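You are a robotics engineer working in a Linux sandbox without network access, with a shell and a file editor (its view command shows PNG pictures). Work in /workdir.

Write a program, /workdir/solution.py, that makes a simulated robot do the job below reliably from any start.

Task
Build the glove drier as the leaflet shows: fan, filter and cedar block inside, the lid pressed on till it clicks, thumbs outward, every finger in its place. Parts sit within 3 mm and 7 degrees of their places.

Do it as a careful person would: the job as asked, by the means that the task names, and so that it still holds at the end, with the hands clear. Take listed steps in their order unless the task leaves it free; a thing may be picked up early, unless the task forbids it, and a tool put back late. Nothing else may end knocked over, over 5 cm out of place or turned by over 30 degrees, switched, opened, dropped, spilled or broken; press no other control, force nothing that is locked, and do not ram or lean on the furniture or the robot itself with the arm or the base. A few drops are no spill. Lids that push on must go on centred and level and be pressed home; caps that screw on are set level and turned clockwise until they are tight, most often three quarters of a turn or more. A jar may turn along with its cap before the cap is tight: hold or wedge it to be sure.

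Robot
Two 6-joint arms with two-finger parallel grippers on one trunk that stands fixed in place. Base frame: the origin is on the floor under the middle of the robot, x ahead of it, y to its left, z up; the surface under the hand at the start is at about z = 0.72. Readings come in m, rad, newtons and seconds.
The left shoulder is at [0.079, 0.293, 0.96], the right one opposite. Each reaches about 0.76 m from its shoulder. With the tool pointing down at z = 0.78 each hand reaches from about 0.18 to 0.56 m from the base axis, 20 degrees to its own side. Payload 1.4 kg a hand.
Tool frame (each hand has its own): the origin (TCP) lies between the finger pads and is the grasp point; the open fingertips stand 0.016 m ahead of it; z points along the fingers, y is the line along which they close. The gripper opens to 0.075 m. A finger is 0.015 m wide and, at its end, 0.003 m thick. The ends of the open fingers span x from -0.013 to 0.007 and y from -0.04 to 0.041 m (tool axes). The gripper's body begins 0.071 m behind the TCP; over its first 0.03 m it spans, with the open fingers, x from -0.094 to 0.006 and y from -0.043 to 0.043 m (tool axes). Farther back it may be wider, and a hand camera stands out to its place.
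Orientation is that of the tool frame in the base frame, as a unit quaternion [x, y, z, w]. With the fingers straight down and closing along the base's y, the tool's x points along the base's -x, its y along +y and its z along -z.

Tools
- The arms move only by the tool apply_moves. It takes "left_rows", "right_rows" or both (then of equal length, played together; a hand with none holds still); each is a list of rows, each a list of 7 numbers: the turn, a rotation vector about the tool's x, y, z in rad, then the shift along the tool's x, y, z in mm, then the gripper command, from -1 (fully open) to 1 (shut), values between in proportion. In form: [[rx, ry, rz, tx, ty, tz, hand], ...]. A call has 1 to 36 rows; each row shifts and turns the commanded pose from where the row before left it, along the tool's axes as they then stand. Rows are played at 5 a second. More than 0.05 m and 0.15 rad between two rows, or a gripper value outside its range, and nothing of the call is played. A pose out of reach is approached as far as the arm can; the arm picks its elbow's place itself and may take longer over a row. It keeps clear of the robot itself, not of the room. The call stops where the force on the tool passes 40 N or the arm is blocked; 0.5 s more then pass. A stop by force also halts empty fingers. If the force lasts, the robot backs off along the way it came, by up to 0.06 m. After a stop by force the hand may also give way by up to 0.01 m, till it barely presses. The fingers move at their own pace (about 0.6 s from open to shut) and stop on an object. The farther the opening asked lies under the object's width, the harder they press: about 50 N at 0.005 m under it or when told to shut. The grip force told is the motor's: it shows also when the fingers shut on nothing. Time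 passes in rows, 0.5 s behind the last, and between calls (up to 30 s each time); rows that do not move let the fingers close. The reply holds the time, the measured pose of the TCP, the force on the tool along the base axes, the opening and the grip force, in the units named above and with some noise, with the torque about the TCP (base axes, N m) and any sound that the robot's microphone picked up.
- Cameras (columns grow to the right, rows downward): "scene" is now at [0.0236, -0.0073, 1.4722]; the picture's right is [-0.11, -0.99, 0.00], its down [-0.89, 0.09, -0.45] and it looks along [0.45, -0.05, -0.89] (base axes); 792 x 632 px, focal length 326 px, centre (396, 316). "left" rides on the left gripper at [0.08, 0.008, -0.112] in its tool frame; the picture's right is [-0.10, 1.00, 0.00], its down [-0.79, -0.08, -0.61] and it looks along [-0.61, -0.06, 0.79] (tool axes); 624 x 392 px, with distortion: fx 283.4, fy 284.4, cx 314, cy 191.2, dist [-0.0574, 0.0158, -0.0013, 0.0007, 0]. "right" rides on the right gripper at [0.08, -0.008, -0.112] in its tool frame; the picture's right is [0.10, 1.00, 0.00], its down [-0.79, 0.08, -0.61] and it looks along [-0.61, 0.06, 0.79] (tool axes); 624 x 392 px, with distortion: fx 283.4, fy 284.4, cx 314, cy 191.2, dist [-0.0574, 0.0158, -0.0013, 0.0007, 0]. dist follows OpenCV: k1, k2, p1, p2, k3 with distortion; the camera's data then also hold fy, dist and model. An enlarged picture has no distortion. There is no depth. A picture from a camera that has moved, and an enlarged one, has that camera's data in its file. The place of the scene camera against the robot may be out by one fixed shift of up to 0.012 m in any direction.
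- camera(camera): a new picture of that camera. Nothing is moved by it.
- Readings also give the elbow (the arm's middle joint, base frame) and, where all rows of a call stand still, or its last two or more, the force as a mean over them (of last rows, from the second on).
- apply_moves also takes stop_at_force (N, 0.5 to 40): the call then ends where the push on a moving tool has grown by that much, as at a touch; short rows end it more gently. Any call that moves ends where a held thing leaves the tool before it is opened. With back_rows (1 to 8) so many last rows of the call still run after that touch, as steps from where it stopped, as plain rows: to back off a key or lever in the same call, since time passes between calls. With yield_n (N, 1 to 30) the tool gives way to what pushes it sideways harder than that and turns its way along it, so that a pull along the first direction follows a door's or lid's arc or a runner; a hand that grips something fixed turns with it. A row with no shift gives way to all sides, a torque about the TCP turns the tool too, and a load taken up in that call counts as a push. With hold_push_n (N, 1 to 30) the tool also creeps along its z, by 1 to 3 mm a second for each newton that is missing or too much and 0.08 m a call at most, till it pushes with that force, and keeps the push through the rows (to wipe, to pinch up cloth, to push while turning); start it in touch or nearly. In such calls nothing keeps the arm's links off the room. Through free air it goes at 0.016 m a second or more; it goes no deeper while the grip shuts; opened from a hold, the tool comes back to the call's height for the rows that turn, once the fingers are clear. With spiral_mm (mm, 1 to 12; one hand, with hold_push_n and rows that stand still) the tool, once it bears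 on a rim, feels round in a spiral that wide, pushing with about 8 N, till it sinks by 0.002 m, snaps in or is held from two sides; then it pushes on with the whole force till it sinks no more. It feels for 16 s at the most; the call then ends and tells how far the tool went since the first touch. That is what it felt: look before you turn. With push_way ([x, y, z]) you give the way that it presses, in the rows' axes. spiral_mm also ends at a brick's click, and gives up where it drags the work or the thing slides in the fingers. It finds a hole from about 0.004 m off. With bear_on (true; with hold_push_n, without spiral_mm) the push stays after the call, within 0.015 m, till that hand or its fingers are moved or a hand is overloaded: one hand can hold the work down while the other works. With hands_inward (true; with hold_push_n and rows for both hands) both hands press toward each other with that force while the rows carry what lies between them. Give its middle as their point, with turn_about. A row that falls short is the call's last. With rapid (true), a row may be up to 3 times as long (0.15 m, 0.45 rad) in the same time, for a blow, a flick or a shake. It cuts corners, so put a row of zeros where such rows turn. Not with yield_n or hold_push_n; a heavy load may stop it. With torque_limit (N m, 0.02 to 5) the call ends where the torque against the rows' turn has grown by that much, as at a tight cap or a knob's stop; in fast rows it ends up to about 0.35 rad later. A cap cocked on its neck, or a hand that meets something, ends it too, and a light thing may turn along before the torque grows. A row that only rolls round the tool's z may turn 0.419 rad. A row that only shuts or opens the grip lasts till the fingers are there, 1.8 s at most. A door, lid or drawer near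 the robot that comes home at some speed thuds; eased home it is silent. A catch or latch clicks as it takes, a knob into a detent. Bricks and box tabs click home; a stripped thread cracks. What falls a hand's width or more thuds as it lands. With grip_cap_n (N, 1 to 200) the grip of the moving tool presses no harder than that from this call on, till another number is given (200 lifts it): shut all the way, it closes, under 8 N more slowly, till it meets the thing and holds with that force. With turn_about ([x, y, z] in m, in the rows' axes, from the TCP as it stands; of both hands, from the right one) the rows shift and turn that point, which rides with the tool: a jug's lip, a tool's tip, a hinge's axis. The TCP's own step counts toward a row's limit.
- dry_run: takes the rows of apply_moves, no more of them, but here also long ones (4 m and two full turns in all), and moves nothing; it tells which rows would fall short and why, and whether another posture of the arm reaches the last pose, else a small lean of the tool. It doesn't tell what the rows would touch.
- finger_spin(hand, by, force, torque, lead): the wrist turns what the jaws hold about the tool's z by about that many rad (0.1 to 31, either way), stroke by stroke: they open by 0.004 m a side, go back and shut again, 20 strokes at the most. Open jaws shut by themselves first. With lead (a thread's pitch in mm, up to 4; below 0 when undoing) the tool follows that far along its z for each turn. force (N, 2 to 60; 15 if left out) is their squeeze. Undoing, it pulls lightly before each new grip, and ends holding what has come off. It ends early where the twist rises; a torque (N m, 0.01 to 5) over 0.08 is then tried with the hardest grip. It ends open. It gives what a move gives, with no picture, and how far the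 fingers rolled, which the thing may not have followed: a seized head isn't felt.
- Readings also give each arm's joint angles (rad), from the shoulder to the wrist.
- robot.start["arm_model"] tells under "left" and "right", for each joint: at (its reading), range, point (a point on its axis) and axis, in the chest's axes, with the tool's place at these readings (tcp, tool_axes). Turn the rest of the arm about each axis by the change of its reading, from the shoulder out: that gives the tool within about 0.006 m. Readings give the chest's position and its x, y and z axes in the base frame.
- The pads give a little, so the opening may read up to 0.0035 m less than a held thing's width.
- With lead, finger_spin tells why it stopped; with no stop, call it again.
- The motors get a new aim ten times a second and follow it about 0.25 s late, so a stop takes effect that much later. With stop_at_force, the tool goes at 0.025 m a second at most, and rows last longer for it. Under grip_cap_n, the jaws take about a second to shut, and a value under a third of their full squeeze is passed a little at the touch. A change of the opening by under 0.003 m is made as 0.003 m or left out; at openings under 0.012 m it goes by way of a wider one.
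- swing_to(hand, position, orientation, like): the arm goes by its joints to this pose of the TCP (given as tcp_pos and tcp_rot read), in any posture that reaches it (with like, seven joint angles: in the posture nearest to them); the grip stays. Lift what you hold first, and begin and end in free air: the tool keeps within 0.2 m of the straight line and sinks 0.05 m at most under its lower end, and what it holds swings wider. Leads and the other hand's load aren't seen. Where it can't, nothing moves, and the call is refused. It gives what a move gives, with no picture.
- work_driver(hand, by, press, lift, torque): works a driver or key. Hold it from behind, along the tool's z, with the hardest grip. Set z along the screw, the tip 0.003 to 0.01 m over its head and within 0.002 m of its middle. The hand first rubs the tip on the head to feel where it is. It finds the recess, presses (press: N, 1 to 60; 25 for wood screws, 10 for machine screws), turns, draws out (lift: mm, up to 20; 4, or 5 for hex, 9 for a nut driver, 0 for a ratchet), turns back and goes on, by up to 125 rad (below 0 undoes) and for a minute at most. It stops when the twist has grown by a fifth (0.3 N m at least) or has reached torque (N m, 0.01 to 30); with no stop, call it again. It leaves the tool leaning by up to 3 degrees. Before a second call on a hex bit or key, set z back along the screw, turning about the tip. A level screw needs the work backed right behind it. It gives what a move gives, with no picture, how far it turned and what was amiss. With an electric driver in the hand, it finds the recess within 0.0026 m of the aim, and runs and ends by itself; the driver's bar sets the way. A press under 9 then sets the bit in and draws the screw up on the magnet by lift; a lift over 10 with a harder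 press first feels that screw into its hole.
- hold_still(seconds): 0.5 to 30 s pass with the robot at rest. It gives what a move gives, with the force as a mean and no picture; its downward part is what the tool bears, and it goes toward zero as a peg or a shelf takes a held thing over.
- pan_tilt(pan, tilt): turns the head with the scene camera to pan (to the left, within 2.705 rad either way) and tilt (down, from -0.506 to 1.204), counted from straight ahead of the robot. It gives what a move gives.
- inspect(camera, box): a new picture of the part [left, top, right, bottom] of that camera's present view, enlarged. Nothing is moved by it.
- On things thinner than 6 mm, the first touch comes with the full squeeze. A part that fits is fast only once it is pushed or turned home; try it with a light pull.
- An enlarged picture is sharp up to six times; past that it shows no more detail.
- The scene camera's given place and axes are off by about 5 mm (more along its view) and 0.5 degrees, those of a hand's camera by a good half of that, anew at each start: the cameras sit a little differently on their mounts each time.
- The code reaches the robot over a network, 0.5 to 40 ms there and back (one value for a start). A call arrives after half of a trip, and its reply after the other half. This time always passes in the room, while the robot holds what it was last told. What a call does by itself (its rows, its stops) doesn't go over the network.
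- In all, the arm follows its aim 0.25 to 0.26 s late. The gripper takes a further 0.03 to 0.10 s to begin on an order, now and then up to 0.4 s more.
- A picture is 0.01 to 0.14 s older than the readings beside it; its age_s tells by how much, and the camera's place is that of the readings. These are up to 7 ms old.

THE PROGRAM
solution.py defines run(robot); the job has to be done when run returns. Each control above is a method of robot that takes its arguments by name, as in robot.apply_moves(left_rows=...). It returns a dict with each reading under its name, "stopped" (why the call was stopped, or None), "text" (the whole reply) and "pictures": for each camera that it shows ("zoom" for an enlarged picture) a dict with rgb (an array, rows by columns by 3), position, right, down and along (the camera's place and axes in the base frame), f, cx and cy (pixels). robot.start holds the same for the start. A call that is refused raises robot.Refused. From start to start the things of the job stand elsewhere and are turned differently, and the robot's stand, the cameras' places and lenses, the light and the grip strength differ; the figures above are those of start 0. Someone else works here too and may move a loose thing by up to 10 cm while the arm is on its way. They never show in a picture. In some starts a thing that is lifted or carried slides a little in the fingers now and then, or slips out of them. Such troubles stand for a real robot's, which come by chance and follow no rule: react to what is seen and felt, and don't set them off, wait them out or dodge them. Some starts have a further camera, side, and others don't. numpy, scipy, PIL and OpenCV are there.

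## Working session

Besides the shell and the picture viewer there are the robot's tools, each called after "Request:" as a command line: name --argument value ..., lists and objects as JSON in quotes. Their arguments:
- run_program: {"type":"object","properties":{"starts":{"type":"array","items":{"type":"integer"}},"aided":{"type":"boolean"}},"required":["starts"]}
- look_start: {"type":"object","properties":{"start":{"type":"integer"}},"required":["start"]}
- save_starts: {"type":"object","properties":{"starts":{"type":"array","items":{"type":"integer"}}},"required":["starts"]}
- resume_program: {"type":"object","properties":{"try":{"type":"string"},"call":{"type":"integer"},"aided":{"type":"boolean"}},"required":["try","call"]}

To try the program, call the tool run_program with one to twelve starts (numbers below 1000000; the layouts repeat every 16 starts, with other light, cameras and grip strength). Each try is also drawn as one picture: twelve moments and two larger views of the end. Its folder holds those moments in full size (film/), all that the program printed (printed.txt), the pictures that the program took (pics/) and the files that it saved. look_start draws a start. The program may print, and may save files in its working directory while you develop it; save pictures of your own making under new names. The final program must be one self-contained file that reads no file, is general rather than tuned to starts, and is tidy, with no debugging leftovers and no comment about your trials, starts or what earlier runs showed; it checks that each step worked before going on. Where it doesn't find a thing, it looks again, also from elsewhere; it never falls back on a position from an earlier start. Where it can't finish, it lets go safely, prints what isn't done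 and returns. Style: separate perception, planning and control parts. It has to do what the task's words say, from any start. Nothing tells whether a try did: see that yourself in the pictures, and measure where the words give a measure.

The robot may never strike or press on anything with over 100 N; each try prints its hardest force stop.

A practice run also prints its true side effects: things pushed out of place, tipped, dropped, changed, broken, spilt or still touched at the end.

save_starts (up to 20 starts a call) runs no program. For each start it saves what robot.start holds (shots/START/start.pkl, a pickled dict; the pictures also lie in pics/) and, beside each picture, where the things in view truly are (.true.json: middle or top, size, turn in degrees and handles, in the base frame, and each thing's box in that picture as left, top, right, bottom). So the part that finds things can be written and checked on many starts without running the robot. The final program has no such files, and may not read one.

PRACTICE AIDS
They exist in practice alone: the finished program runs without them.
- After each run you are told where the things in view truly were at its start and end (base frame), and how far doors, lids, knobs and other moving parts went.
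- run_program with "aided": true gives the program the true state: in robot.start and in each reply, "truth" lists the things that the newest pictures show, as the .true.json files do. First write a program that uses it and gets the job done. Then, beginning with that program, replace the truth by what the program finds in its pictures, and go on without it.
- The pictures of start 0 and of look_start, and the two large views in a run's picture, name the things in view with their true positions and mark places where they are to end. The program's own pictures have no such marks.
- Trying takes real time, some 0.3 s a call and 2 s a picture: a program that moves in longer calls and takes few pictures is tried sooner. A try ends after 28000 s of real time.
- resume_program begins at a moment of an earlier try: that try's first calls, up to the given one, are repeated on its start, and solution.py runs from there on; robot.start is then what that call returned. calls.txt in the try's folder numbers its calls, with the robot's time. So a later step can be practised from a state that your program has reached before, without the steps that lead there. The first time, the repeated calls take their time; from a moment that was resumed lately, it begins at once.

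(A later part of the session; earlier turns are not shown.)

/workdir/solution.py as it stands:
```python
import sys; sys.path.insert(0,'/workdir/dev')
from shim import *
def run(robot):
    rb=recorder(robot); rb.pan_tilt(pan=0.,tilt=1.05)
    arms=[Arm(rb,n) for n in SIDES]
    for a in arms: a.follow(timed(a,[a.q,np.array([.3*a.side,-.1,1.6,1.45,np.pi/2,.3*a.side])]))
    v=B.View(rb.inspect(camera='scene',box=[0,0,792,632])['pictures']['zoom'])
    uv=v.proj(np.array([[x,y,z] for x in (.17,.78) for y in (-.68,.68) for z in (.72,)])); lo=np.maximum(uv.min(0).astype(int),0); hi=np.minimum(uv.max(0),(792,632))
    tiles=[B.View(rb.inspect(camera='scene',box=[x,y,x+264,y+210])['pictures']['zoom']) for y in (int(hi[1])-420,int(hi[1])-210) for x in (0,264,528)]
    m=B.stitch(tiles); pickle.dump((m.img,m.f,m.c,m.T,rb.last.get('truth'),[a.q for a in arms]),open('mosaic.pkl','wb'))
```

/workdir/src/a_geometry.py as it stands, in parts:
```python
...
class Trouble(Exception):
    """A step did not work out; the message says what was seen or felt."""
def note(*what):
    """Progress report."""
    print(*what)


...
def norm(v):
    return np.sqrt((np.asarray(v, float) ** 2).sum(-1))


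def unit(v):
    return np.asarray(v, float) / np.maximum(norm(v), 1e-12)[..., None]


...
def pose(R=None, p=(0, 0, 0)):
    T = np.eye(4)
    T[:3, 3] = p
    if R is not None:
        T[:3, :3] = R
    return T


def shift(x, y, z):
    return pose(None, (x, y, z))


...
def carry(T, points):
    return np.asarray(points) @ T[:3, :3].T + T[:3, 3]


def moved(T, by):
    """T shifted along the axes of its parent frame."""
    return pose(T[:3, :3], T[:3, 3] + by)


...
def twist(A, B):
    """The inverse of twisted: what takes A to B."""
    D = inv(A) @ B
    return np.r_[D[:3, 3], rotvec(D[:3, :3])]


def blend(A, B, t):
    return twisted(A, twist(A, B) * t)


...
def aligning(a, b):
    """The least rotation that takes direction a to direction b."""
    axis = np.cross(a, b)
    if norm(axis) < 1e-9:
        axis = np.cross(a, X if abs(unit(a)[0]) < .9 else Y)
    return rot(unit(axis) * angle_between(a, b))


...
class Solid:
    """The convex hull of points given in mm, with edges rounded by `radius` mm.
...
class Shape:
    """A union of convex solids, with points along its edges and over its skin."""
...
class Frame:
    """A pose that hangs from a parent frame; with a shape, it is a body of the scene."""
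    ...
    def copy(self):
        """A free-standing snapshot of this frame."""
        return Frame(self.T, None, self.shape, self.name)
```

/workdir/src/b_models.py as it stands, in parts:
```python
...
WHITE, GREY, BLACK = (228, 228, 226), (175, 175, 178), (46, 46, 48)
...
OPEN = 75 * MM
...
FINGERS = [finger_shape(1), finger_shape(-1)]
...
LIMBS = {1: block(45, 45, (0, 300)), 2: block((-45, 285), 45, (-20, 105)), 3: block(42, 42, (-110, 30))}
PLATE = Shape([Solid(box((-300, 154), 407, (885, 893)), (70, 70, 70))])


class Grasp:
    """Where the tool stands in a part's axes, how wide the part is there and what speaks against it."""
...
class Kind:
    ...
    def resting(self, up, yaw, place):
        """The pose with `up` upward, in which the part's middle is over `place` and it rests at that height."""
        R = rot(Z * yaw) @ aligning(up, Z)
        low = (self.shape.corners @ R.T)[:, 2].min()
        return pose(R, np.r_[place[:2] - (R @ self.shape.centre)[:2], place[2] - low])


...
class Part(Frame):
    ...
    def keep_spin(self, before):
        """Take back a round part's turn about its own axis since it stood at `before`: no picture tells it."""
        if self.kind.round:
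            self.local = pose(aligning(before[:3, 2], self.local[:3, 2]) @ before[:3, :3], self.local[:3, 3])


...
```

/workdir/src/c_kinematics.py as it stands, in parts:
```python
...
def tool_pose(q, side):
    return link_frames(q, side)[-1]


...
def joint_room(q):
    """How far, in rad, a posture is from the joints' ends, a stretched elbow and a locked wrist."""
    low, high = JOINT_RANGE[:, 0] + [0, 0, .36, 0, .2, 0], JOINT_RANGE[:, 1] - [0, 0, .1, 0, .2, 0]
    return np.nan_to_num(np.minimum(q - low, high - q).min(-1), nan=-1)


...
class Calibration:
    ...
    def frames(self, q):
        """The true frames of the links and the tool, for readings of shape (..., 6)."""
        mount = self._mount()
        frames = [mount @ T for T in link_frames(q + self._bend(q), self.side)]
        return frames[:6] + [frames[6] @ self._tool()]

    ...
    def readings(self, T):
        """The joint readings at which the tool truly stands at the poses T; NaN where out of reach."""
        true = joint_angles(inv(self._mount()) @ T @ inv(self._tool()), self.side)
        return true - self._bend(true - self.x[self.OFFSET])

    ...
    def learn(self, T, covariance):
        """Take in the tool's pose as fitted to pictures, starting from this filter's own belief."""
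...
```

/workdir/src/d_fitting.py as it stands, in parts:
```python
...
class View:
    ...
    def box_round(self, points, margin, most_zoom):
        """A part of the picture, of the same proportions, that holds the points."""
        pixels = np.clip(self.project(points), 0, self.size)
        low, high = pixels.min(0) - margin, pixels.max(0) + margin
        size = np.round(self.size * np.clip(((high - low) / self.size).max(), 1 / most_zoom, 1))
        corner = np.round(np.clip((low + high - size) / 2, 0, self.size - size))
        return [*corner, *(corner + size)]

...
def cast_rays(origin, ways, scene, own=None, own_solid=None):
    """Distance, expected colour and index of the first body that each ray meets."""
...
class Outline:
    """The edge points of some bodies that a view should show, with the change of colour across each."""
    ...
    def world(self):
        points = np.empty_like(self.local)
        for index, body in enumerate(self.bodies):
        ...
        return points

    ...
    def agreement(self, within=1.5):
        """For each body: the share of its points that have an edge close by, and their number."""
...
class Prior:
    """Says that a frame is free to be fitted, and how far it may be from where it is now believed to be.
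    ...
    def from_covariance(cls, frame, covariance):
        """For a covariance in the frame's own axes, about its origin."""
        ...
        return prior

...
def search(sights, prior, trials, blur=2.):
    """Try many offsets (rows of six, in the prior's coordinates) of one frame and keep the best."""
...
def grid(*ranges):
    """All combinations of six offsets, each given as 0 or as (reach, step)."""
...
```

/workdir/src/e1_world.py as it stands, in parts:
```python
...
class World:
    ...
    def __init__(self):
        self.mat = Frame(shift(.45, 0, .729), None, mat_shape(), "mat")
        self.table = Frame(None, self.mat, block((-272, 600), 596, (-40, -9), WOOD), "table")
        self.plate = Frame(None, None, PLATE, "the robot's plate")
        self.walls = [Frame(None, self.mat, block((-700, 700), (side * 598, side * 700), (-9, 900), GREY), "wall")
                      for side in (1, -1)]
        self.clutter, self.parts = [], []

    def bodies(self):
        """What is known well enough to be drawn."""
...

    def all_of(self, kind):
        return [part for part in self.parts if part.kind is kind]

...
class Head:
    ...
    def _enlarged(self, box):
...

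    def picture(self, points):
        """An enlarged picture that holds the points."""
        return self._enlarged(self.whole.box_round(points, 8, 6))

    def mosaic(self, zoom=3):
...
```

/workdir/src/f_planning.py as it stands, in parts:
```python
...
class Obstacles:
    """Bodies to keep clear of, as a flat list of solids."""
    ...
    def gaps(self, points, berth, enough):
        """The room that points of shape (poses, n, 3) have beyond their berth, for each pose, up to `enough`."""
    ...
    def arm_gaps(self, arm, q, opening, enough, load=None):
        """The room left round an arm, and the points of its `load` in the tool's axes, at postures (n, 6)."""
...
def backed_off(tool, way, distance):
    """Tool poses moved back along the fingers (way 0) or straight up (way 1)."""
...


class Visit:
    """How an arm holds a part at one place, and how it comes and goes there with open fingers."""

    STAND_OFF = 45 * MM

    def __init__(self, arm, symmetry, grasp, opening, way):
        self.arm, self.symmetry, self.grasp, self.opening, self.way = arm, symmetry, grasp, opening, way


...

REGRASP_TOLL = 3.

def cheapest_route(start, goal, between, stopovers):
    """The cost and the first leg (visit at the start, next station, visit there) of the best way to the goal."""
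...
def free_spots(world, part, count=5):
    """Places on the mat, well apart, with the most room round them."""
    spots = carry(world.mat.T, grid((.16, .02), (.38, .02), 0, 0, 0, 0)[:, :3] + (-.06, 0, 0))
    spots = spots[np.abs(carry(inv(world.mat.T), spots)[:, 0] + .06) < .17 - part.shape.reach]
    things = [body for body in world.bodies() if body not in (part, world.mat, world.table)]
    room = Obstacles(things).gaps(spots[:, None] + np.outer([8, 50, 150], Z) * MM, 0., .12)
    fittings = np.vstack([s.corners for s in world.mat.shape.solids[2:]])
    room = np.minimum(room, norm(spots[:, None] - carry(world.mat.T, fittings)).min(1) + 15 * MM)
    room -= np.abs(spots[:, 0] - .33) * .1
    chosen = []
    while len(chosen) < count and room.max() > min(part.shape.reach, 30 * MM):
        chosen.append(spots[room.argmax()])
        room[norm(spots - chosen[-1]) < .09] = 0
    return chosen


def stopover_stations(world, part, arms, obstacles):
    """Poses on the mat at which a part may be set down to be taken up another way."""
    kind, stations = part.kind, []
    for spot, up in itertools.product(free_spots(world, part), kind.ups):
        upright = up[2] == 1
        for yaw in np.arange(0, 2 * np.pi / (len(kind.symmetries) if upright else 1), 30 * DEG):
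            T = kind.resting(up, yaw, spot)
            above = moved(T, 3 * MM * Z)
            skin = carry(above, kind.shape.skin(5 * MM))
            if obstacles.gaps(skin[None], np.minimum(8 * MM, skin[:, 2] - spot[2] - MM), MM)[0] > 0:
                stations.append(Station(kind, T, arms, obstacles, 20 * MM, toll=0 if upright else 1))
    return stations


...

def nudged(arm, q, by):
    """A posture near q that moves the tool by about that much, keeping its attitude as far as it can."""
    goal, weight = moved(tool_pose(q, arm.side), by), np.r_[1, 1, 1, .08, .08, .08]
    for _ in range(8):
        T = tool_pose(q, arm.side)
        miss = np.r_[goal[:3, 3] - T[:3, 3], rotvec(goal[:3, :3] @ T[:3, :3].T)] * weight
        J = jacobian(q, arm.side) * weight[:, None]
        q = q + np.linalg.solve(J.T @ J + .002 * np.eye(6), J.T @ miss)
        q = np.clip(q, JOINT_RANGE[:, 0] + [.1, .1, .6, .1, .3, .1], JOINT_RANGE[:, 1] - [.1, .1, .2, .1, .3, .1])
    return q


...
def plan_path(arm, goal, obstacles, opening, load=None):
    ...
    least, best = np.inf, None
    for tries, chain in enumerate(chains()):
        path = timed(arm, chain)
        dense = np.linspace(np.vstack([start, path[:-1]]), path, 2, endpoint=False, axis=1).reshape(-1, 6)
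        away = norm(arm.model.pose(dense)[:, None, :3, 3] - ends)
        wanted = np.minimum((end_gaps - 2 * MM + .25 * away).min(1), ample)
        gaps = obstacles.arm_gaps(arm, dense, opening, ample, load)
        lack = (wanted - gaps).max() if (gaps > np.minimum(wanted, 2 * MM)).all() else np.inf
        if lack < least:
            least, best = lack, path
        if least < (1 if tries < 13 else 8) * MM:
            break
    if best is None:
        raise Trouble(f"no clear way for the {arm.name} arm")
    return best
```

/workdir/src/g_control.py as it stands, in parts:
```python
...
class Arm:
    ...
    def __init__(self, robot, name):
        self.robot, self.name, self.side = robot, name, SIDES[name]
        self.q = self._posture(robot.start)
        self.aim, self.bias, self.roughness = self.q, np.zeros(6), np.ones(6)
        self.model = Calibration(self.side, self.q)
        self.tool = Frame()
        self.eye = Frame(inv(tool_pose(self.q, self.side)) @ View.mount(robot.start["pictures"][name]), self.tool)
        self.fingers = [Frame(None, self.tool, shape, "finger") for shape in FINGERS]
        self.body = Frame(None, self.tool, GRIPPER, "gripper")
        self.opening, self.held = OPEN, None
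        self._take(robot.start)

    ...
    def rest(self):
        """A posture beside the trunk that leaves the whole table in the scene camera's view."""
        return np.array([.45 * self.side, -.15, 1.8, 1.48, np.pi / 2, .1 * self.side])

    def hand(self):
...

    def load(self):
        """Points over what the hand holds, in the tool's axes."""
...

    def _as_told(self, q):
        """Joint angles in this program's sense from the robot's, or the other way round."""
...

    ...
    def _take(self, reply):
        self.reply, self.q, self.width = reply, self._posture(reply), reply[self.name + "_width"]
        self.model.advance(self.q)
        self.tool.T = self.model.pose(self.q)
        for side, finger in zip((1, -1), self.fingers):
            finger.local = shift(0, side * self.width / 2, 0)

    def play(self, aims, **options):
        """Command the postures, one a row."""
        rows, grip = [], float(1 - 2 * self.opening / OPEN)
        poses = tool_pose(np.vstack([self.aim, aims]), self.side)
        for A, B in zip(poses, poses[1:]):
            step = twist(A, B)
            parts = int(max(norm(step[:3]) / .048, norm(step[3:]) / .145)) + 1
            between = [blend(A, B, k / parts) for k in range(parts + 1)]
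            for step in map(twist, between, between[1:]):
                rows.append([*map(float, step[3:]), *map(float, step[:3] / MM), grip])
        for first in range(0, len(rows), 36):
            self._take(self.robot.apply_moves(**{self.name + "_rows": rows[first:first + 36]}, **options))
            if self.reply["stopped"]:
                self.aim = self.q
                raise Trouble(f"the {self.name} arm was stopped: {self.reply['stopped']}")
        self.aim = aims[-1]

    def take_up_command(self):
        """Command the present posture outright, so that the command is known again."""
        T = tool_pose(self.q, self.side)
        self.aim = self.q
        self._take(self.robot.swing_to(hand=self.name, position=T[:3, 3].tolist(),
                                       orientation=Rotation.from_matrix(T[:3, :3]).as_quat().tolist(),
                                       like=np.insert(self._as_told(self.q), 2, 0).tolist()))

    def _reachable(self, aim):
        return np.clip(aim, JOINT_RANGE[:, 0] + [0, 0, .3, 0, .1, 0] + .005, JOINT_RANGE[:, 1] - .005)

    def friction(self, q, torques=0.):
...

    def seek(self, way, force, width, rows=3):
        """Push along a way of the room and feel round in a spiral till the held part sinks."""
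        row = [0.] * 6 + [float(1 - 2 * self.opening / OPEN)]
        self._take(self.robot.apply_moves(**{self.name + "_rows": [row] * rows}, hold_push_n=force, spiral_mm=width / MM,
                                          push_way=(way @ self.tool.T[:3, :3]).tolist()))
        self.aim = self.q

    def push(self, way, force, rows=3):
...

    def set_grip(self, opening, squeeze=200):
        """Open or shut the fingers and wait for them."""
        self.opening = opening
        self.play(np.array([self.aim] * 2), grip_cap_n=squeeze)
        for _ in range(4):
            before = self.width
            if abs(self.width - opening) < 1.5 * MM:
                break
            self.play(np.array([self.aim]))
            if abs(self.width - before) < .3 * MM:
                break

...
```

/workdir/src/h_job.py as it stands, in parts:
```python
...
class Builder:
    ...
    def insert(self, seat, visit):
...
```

View /workdir/start0/pics/000_scene.png

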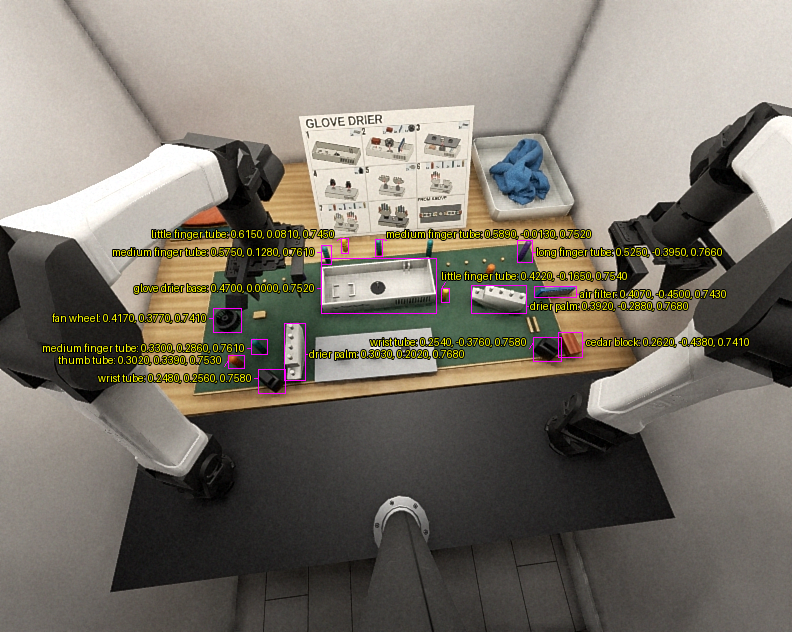

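```bash
cd /workdir; tail -12 runs/018_start0/solution.py | cut -c1-260; python3 - <<'E'
import pickle,collections,re
d=pickle.load(open('runs/018_start0/dry.pkl','rb'))
c=collections.Counter(re.sub(r'-?\d+\.?\d*','#',str(x[-1]))[:330] for x in d)
for k,n in c.most_common(5): print(n,k)
E
grep -E "push|seated|cost" runs/017_start0/log.txt | cut -c1-105 | sed -n 4,24p
```

```text
    rng=np.random.default_rng(1); out=[]; O=Obstacles(b.world.fixtures[:1]); t0=time.time()
    while len(out)<900 and time.time()-t0<420:
        arm=b.arms[len(out)%2]; p=rng.uniform((.15,-.15,.735),(.36,.56,.92))*[1,arm.side,1]
        w=rng.normal(size=3)*[.5,.5,0]; T=pose(rot(w)@rot(Z*rng.uniform(-3.14,3.14))@DOWNWARD,p); q=joint_angles(T,arm.side)
        if joint_room(q)<.05: continue
        F=link_frames(q,arm.side); g=O.gaps(carry(T,HAND_POINTS+np.outer(HAND_RIDES,Y)*.0375)[None],0.,.2)[0]
        if g<0 or (g>.05 and rng.random()>.12): continue
        s=twist(tool_pose(arm.aim,arm.side),T)
        try: r=robot.dry_run(**{arm.name+'_rows':[[*map(float,s[3:]),*map(float,s[:3]*1000),-1.]]}); txt=r['text']
        except robot.Refused as e: txt='REF '+str(e)
        out.append((arm.side,q,g,txt))
    pickle.dump(out,open('dry.pkl','wb')); print(len(out),list(r))
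756 every row is in reach
33 left hand would fall short: row # (row #: the arm would meet the robot's body; short by # m and # rad; no clear posture reaches the last pose from here; it does with the tool turned by [#, #, #] rad about the base axes)
31 right hand would fall short: row # (row #: the arm would meet the robot's body; short by # m and # rad; no clear posture reaches the last pose from here; it does with the tool turned by [#, #, #] rad about the base axes)
15 left hand would fall short: row # (row #: the arm would meet the robot's body; short by # m and # rad; another posture of the arm reaches the last pose)
14 right hand would fall short: row # (row #: the arm would meet the robot's body; short by # m and # rad; no clear posture reaches the last pose from here)
  push 20  t=162 [ 1.2 -0.   0.5] [ 1.  -0.6 -0.1] [-4.2, -0.9, 18.9] 26.7 None 
  push 30  t=164 [ 0.8  0.1 -2.7] [ 1.  -0.5 -0.1] [-9.3, -4.8, 27.9] 26.7 snap ['heard: snap']
  seated [-0.2  0.2  0.8  1.8 10.5  1.5] (np.float64(0.7942771088056405), np.float64(320.0))
left wrist tube left cost 3.56  grasp z [ 0.   -0.13 -0.99] y [1. 0. 0.] 0.04 0 0.048 0
  push 8   t=236 [ 69.6  92.3 -53. ] [-0.2 -0.1 14.7] [-0.6, 0.1, 8.7] 29.3 None 
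  push 14  t=238 [ 69.8  92.4 -53.9] [-0.2 -0.2 15. ] [-3.7, 0.6, 12.1] 29.3 None 
  push 20  t=241 [ 70.   92.5 -55.3] [-0.1 -0.3 15.1] [-6.3, 2.3, 19.1] 29.3 None 
  push 30  t=243 [ 70.9  91.9 -57. ] [ 0.1  0.1 15.5] [-10.0, 2.7, 28.6] 29.3 None 
  seated [ 71.3  94.6 -49.6   3.4  -2.9 269.9] (np.float64(0.8126068463183531), np.float64(220.0))
right wrist tube right cost 0.59  grasp z [ 0.   -0.26 -0.97] y [1. 0. 0.] 0.048 0 0.048 0
  push 8   t=293 [ 0.1 -0.7 -1.2] [-0.  -0.1  0. ] [0.7, 0.1, 8.7] 29.3 None 
  push 14  t=296 [-0.2 -1.2 -2.3] [-0.1  0.  -0. ] [0.4, -0.8, 14.7] 29.3 None 
  push 20  t=298 [-0.2 -1.4 -3.6] [-0.1  0.  -0.2] [-1.2, -2.0, 19.4] 29.3 None 
  push 30  t=301 [-0.5 -1.7 -5.9] [-0.2 -0.  -0.4] [-6.3, -4.2, 27.9] 29.3 None 
  seated [-0.2  0.4  0.6 -4.7 -4.7 -4.7] (np.float64(0.960058916622398), np.float64(320.0))
left palm left cost 1.86  grasp z [ 0.   -0.38 -0.92] y [1. 0. 0.] 0.046 1 0.046 0
  push 8   t=366 [-1.9 -9.  14.9] [-1.5 -1.6 -1.9] [3.3, 0.7, 8.5] 27.2 None 
  push 14  t=368 [-1.8 -9.1 14.4] [-1.7 -2.  -1.9] [1.6, -0.3, 12.7] 27.2 None 
  push 20  t=371 [ -1.1 -10.5  12.6] [-2.2 -2.4 -1.6] [-0.2, -0.1, 18.0] 27.2 None 
  push 30  t=373 [  1.6 -31.5  -7.7] [-6.3 -3.2 -2. ] [-3.8, 0.3, 21.3] 27.2 None 
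  seated [  -0.8  -39.7   -2.4 -129.9  -32.4  -33.3] (np.float64(0.1630189253881294), np.float64(320.0))
```

```bash
cd /workdir; cat > src/e3_looks.py <<'E'
# ======================================================================================
# Perception: looking through a hand's camera
# ======================================================================================

def locate_eye(arm, views):
    """Find where the camera sits on the gripper, from views of the fingers with their openings."""
    sights = []
    for view, width in views:
        fingers = [Frame(shift(0, side * width / 2, 0), arm.tool, shape) for side, shape in zip((1, -1), FINGERS)]
        sights.append((view, fingers, fingers + [arm.body]))
    prior = Prior(arm.eye, 3 * MM, .004, arm.tool.T[:3, :3])
    search(sights, prior, grid((7 * MM, .7 * MM), (7 * MM, .7 * MM), (6 * MM, 1.5 * MM), 0, 0, 0), 1.5)
    fit(sights, [prior], (5, 3, 2, 1.5))


def in_hand_prior(arm, loose=1.):
    """The held part can slide along the pads and turn between them more easily than it can do anything else."""
    place, angle = np.array([1.5 * loose, min(.7 * loose, 1), 1.5 * loose]), np.array([min(loose, 2), 2.5 * loose, min(loose, 2)])
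    return Prior(arm.held, place * MM, angle * DEG, arm.tool.T[:3, :3], inv(arm.held.local)[:3, 3])


def refind_load(arm, sights):
    """Search for the held part in the fingers, where it may have slid, unless it is about where it was."""
    part, tried = arm.held, []
    sights, before = [(view, [part], scene) for view, _, scene in sights], part.local
    for reach, swing in ((0, 0), (9 * MM, 12 * DEG), (24 * MM, 48 * DEG)):
        part.local = before
        prior = in_hand_prior(arm, max(reach / (2 * MM), 1))
        if reach:
            search(sights[:1], prior, grid((reach, 1.5 * MM), 0, (reach, 1.5 * MM), 0, (swing, 3 * DEG), 0), 1.5)
        fit(sights, [prior], (4, 2.5, 1.5), 120)
        part.keep_spin(before)
        shares, counts = np.array([Outline(*sight, 120).agreement(1.6)[0] for sight in sights]).T
        tried.append((shares @ counts / max(counts.sum(), 1) - 4 * reach, reach, part.local))
        if tried[-1][0] > .68:
            break
    _, reach, best = max(tried, key=lambda t: t[0])
    part.local = best if reach else before


def look(world, arm, focus=None, priors=(), head=None):
    """Fit the tool's pose, and the frames of the priors, to new pictures, and teach the arm's calibration.

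    The points of `focus` are also seen enlarged, by the hand's camera and by the `head`. Gives, for
    each body, the share of its edges that were found and their number.
    """
    free, wide = [prior.frame for prior in priors], arm.picture()
    scene = world.bodies() + arm.hand()
    traced = [world.mat] + [part for part in world.parts if not part.doubtful or part in free]
    sights, priors = [(wide, traced, scene)], list(priors)
    if focus is not None:
        sights.append((arm.picture(focus), traced, scene))
    if head:
        sights.append((head.picture(focus), traced, scene + arm.limbs))
        priors.append(Prior(sights[-1][0].frame, .8 * MM, .02 * DEG))
    if arm.held in free:
        refind_load(arm, sights[:2])
        priors[free.index(arm.held)].mean = arm.held.local @ priors[free.index(arm.held)].handle
    spins = {part: part.local for part in free if part in world.parts}
    tool = Prior.from_covariance(arm.tool, arm.model.covariance())
    doubt = tool.sigma[3:].max() + tool.sigma[:3].max() / .25
    if doubt > .02:
        reach, eye = min(2.5 * doubt, .16), Prior(arm.tool, .01, doubt, arm.eye.T[:3, :3], arm.eye.local[:3, 3])
        search([(wide, [body for body in traced if body is not arm.held], scene)], eye,
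               grid(0, 0, 0, (reach, .012), (reach, .012), (reach * .7, .03)), 3.)
        fit(sights[:1], [tool], (6, 6, 5), 100)
    fit(sights[:1], [tool, *priors], (5, 3), 100)
    covariance = fit(sights, [tool, *priors], (5, 3, 2, 1.3), 160)
    for part, before in spins.items():
        part.keep_spin(before)
    found = np.array([Outline(*sight, 160).agreement(1.3 * np.sqrt(sight[0].f / wide.f)) for sight in sights[:2]])
    counts = found[..., 1].sum(0)
    shares = found.prod(-1).sum(0) / np.maximum(counts, 1)
    if shares @ counts > .5 * counts.sum():
        arm.model.learn(arm.tool.T, covariance[:6, :6])
    arm.tool.T = arm.model.pose(arm.q)
    return dict(zip(traced, zip(shares, counts)))
E
python3 - <<'E'
import re
def sub(f,a,b,n=1):
    s=open(f).read(); assert a in s,(f,a); open(f,'w').write(s.replace(a,b,n))
g='src/g_control.py'
sub(g,'''        self.opening, self.held = OPEN, None
''','''        self.limbs = [Frame(None, None, shape, "arm") for shape in LIMBS.values()]
        self.opening, self.held = OPEN, None
''')
sub(g,'[.45 * self.side, -.15, 1.8, 1.48, np.pi / 2, .1 * self.side]','[.3 * self.side, -.1, 1.6, 1.45, np.pi / 2, .3 * self.side]')
sub(g,'''        self.tool.T = self.model.pose(self.q)
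        for side''','''        frames = self.model.frames(self.q)
        self.tool.T = frames[-1]
        for limb, link in zip(self.limbs, LIMBS):
            limb.T = frames[link]
        for side''')
s=open(g).read()
a=s.index('    def play('); b=s.index('    def take_up_command')
s=s[:a]+'''    def _row(self, step=np.zeros(6)):
        return [*map(float, step[3:]), *map(float, step[:3] / MM), float(1 - 2 * self.opening / OPEN)]

    def allows(self, postures):
        """Whether the robot would let the arm go through these postures without meeting its own body."""
        poses = tool_pose(np.vstack([self.aim, postures]), self.side)
        try:
            text = self.robot.dry_run(**{self.name + "_rows": [self._row(twist(*pair)) for pair in zip(poses, poses[1:])]})["text"]
        except self.robot.Refused:
            return True
        return "would meet" not in text or (len(postures) == 1 and "another posture" in text)

    def play(self, aims, **options):
        """Command the postures, one a row."""
        rows, poses = [], tool_pose(np.vstack([self.aim, aims]), self.side)
        for A, B in zip(poses, poses[1:]):
            step = twist(A, B)
            parts = int(max(norm(step[:3]) / .048, norm(step[3:]) / .145)) + 1
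            between = [blend(A, B, k / parts) for k in range(parts + 1)]
            rows += [self._row(step) for step in map(twist, between, between[1:])]
        for first in range(0, len(rows), 36):
            self._take(self.robot.apply_moves(**{self.name + "_rows": rows[first:first + 36]}, **options))
            why = self.reply["stopped"] or ("out of reach" in self.reply["text"] and "out of reach")
            if why:
                self.take_up_command()
                raise Trouble(f"the {self.name} arm was stopped: {why}")
        self.aim = aims[-1]

'''+s[b:]
a=s.index('    def seek('); b=s.index('    def set_grip')
s=s[:a]+'''    def push(self, way, force, rows, **options):
        """Creep along a way of the room till the tool pushes with a force; gives the sounds that were heard."""
        self._take(self.robot.apply_moves(**{self.name + "_rows": [self._row()] * rows}, hold_push_n=force,
                                          push_way=(way @ self.tool.T[:3, :3]).tolist(), **options))
        heard, self.aim = self.reply.get("heard") or "", self.q
        self.take_up_command()
        return heard

'''+s[b:]
s=s.replace('''        self._take(self.robot.swing_to(hand=self.name, position=T[:3, 3].tolist(),
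                                       orientation=Rotation.from_matrix(T[:3, :3]).as_quat().tolist(),
                                       like=np.insert(self._as_told(self.q), 2, 0).tolist()))
''','''        try:
            self._take(self.robot.swing_to(hand=self.name, position=T[:3, 3].tolist(),
                                           orientation=Rotation.from_matrix(T[:3, :3]).as_quat().tolist(),
                                           like=np.insert(self._as_told(self.q), 2, 0).tolist()))
        except self.robot.Refused as refusal:
            note(f"the {self.name} arm keeps its old command: {refusal}")
''')
open(g,'w').write(s)

e='src/e1_world.py'
sub(e,'''        self.clutter, self.parts = [], []
''','''        self.trunk = Frame(None, None, TRUNK, "the robot's trunk")
        self.clutter, self.parts = [], []
''')
sub(e,'''    def all_of(self''','''    def in_the_way(self, but=None):
        return [body for body in self.bodies() + self.clutter + [self.trunk] if body is not but]

    def all_of(self''')
sub(e,'''        """An enlarged picture that holds the points."""
        return self._enlarged(self.whole.box_round(points, 8, 6))
''','''        """An enlarged picture that holds the points, with a frame of its own."""
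        view = self._enlarged(self.whole.box_round(points, 8, 6))
        view.frame = self.frame.copy()
        return view
''')
sub('src/b_models.py','''(885, 893)), (70, 70, 70))])
''','''(885, 893)), (70, 70, 70))])
TRUNK = Shape([Solid(box((-300, 163), 416, (850, 902)), BLACK, traced=False),
               Solid(box((-300, 140), 407, (0, 850)), BLACK, traced=False)])
''')

f='src/f_planning.py'
s=open(f).read()
a=s.index('class Visit'); b=s.index('REGRASP_TOLL = 3.')
s=s[:a]+'''def near_trunk(arm, q):
    """Whether, at any of these postures, the robot may refuse to bring its hand so close to itself."""
    return q[:, 2].max() > 2.3 or Obstacles([Frame(shape=TRUNK)]).arm_gaps(arm, q, OPEN, .1).min() < 40 * MM


class Visit:
    """How an arm holds a part at one place, and how it comes and goes there with open fingers."""

    STAND_OFF = 45 * MM

    def __init__(self, arm, symmetry, grasp, opening, way):
        self.arm, self.symmetry, self.grasp, self.opening, self.way = arm, symmetry, grasp, opening, way


class Station:
    """A pose at which a part is taken up or set down, with a cost for each arm, symmetry and grasp.

    The costs start from the postures alone; `examine` adds what the obstacles have to say.
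    """

    def __init__(self, planner, T, rise, push=0., toll=0.):
        self.kind, self.grasps, self.arms, self.obstacles = planner.kind, planner.grasps, planner.arms, planner.obstacles
        self.T, self.rise, self.visits = T, rise, {}
        self.tools = (T @ self.kind.symmetries)[:, None] @ np.array([grasp.T for grasp in self.grasps])
        self.itself = Obstacles([Frame(T, None, self.kind.shape)])
        lean = np.arccos(np.clip(-self.tools[..., 2, 2], -1, 1))
        lever = norm((self.tools[..., :3, 3] - self.tools[..., :3, :3] @ (.044, 0, .22) - T[:3, 3])[..., :2])
        cost = (lean / (50 * DEG)) ** 2 + (lever / .1) ** 2 * push / 28 + toll
        cost = cost + np.array([grasp.cost for grasp in self.grasps]) / 2
        self.costs = np.array([cost + self._posture_costs(arm, 1 if push else .5) for arm in self.arms])
        self.best = self.costs.min(1)

    def _posture_costs(self, arm, care):
        """Postures near a joint's end cost more; so do a stretched or folded elbow and poses that have failed."""
        q = np.array([arm.model.readings(backed_off(self.tools, 1, height)) for height in (0, self.rise)])
        room, stretch = joint_room(q).min(0), np.maximum(1.5 - q[..., 2].min(0), 0)
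        cost = 2 * (np.maximum(.3 - room, 0) / .25) ** 2 + care * (stretch / .4) ** 2 + 2 * np.maximum(q[0, ..., 2] - 2.3, 0)
        for failed in arm.failures:
            apart = norm(self.tools[..., :3, 3] - failed[:3, 3]) / .04 + norm(norm(self.tools[..., :3, :3] - failed[:3, :3])) / .8
            cost = cost + 1.5 * np.maximum(1 - apart, 0)
        return np.where(room > .05, cost, np.inf)

    def examine(self, a, g):
        """The visit for this arm and grasp; None if looking at it has changed its cost."""
        s = self.costs[a, :, g].argmin()
        if (a, s, g) in self.visits:
            return self.visits[a, s, g]
        arm, grasp, tool = self.arms[a], self.grasps[g], self.tools[s, g]
        ample, least = 6 * MM, np.inf
        lifted = arm.model.readings(np.array([backed_off(tool, 1, self.rise * k) for k in (0, .5, 1)]))
        spare = self.obstacles.arm_gaps(arm, lifted, grasp.width, ample).min()
        for way, play in itertools.product((0, 1), (9 * MM, 5 * MM, 2.5 * MM)) if spare > 0 else ():
            handicap, opening = .15 * way + (9 * MM - play) * 60, min(grasp.width + 2 * play, OPEN)
            if handicap >= least:
                continue
            q = arm.model.readings(np.array([backed_off(tool, way, Visit.STAND_OFF * k) for k in (0, .2, .45, .7, 1)]))
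            if joint_room(q).min() > .03 and self.itself.arm_gaps(arm, q, opening, ample).min() > -1 * MM:
                gap = min(spare, self.obstacles.arm_gaps(arm, q, opening, ample).min())
                cost = handicap + 2 * (1 - gap / ample) ** 2
                if gap > 0 and cost < least and self._allowed(arm, np.array([q[0], q[-1], lifted[-1]])):
                    least, self.visits[a, s, g] = cost, Visit(arm, self.kind.symmetries[s], grasp, opening, way)
        self.costs[a, s, g] += least
        self.best[a, g] = self.costs[a, :, g].min()
        return None

    @staticmethod
    def _allowed(arm, postures):
        return all(arm.allows(nudged(arm, q, -6 * MM * X)[None]) for q in postures if near_trunk(arm, q[None]))


'''+s[b:]
a=s.index('def stopover_stations'); b=s.index('def nudged')
s=s[:a]+'''class Planner:
    """Ways to move one part with some arms and grasps.

    A leg is (the visit that takes it up, the pose on the mat where it is set down or None for its seat, the visit there).
    """

    def __init__(self, world, part, arms, grasps):
        self.world, self.part, self.kind, self.arms, self.grasps = world, part, part.kind, arms, grasps
        self.obstacles = Obstacles(world.in_the_way(but=part))

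    def _stopovers(self):
        """Poses on the mat at which the part may be set down to be taken up another way."""
        kind, stations = self.kind, []
        for spot, up in itertools.product(free_spots(self.world, self.part), kind.ups):
            upright = up[2] == 1
            for yaw in np.arange(0, 2 * np.pi / (len(kind.symmetries) if upright else 1), 30 * DEG):
                T = kind.resting(up, yaw, spot)
                skin = carry(moved(T, 3 * MM * Z), kind.shape.skin(5 * MM))
                if self.obstacles.gaps(skin[None], np.minimum(8 * MM, skin[:, 2] - spot[2] - MM), MM)[0] > 0:
                    stations.append(Station(self, T, 20 * MM, toll=0 if upright else 1))
        return stations

    def _goal(self, seat):
        return Station(self, seat.T, self.kind.sinks + 15 * MM, self.kind.push)

    def transfer(self, seat):
        """The cost of getting the part into a seat, and the first leg of that."""
        start, goal = Station(self, self.part.T, 25 * MM), self._goal(seat)
        cost, leg = cheapest_route(start, goal, [], 0)
        if cost > REGRASP_TOLL + 3 and start.best.min() < np.inf:
            between = self._stopovers()
            for stopovers in (1, 2) if between else ():
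                if cost > REGRASP_TOLL * stopovers + 3 * (stopovers + 1) ** 2 - 9:
                    cost, leg = min((cost, leg), cheapest_route(start, goal, between, stopovers), key=lambda r: r[0])
        return cost, leg and (leg[0], None if leg[1] is goal else leg[1].T, leg[2])

    def release(self, seat=None):
        """The rest of a leg for a part that is held: into the seat if that can be, else onto the mat."""
        for stations in ([self._goal(seat)] if seat else [], None):
            on_mat = stations is None
            stations = self._stopovers() if on_mat else stations
            while stations:
                station = min(stations, key=lambda s: s.best.min())
                if station.best.min() > (20 if on_mat else 6):
                    break
                visit = station.examine(0, 0)
                if visit:
                    return station.T if on_mat else None, visit
        raise Trouble(f"there is nowhere to put the {self.part.name} as it is held")


def plan_view(world, arms, spot, beside):
    """An arm and a posture from which its camera sees a spot well, from another side than the point `beside` does."""
    ways = np.array([rot(Z * bearing) @ rot(Y * slant) @ Z for bearing in np.arange(0, 360, 20) * DEG
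                     for slant in np.array([8, 22, 36, 50]) * DEG])
    eyes = np.array([pose(aligning(Z, -way) @ rot(Z * roll) @ rot(-X * 14 * DEG), spot + way * distance) for way in ways
                     for distance in (.24, .3) for roll in np.arange(0, 360, 30) * DEG])
    ways = unit(eyes[:, :3, 3] - spot)
    parallax = np.arccos(ways @ unit(beside - spot))
    obstacles, choices = Obstacles(world.in_the_way()), []
    for arm in arms:
        postures = arm.model.readings(eyes @ inv(arm.eye.local))
        room = joint_room(postures)
        costs = np.maximum(40 * DEG - parallax, 0) * 3 + (1 - ways[:, 2]) + np.maximum(.3 - room, 0) * 2
        choices += [(costs[k], arm, postures[k], eyes[k, :3, 3]) for k in np.flatnonzero(room > .06)]
    for _, arm, q, eye in sorted(choices, key=lambda choice: choice[0]):
        targets = spot + box(.02, .02, (.01, .01))
        distances, _, _ = cast_rays(eye, unit(targets - eye), [body for body in world.bodies() if body.shape.reach > .1])
        if (distances > norm(targets - eye)).all() and arm.model.pose(q)[2, 3] > world.mat.T[2, 3] + .11:
            if obstacles.arm_gaps(arm, q[None], OPEN, .03)[0] > .02 and (not near_trunk(arm, q[None]) or arm.allows(q[None])):
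                return arm, q
    raise Trouble("no hand can look there")


'''+s[b:]
s=s.replace('''    things = [body for body in world.bodies() if body not in (part, world.mat, world.table)]
''','''    spots = spots[spots[:, 0] > .28]
    things = [body for body in world.in_the_way(but=part) if body not in (world.mat, world.table)]
''')
s=s.replace('''        if lack < least:
''','''        if lack < least and (not near_trunk(arm, path) or arm.allows(path[::-len(path) // 30][::-1])):
''')
open(f,'w').write(s)
sub(g,'self.opening, self.held = OPEN, None','self.opening, self.held, self.failures = OPEN, None, []')
E
```

```text
(no output)
```

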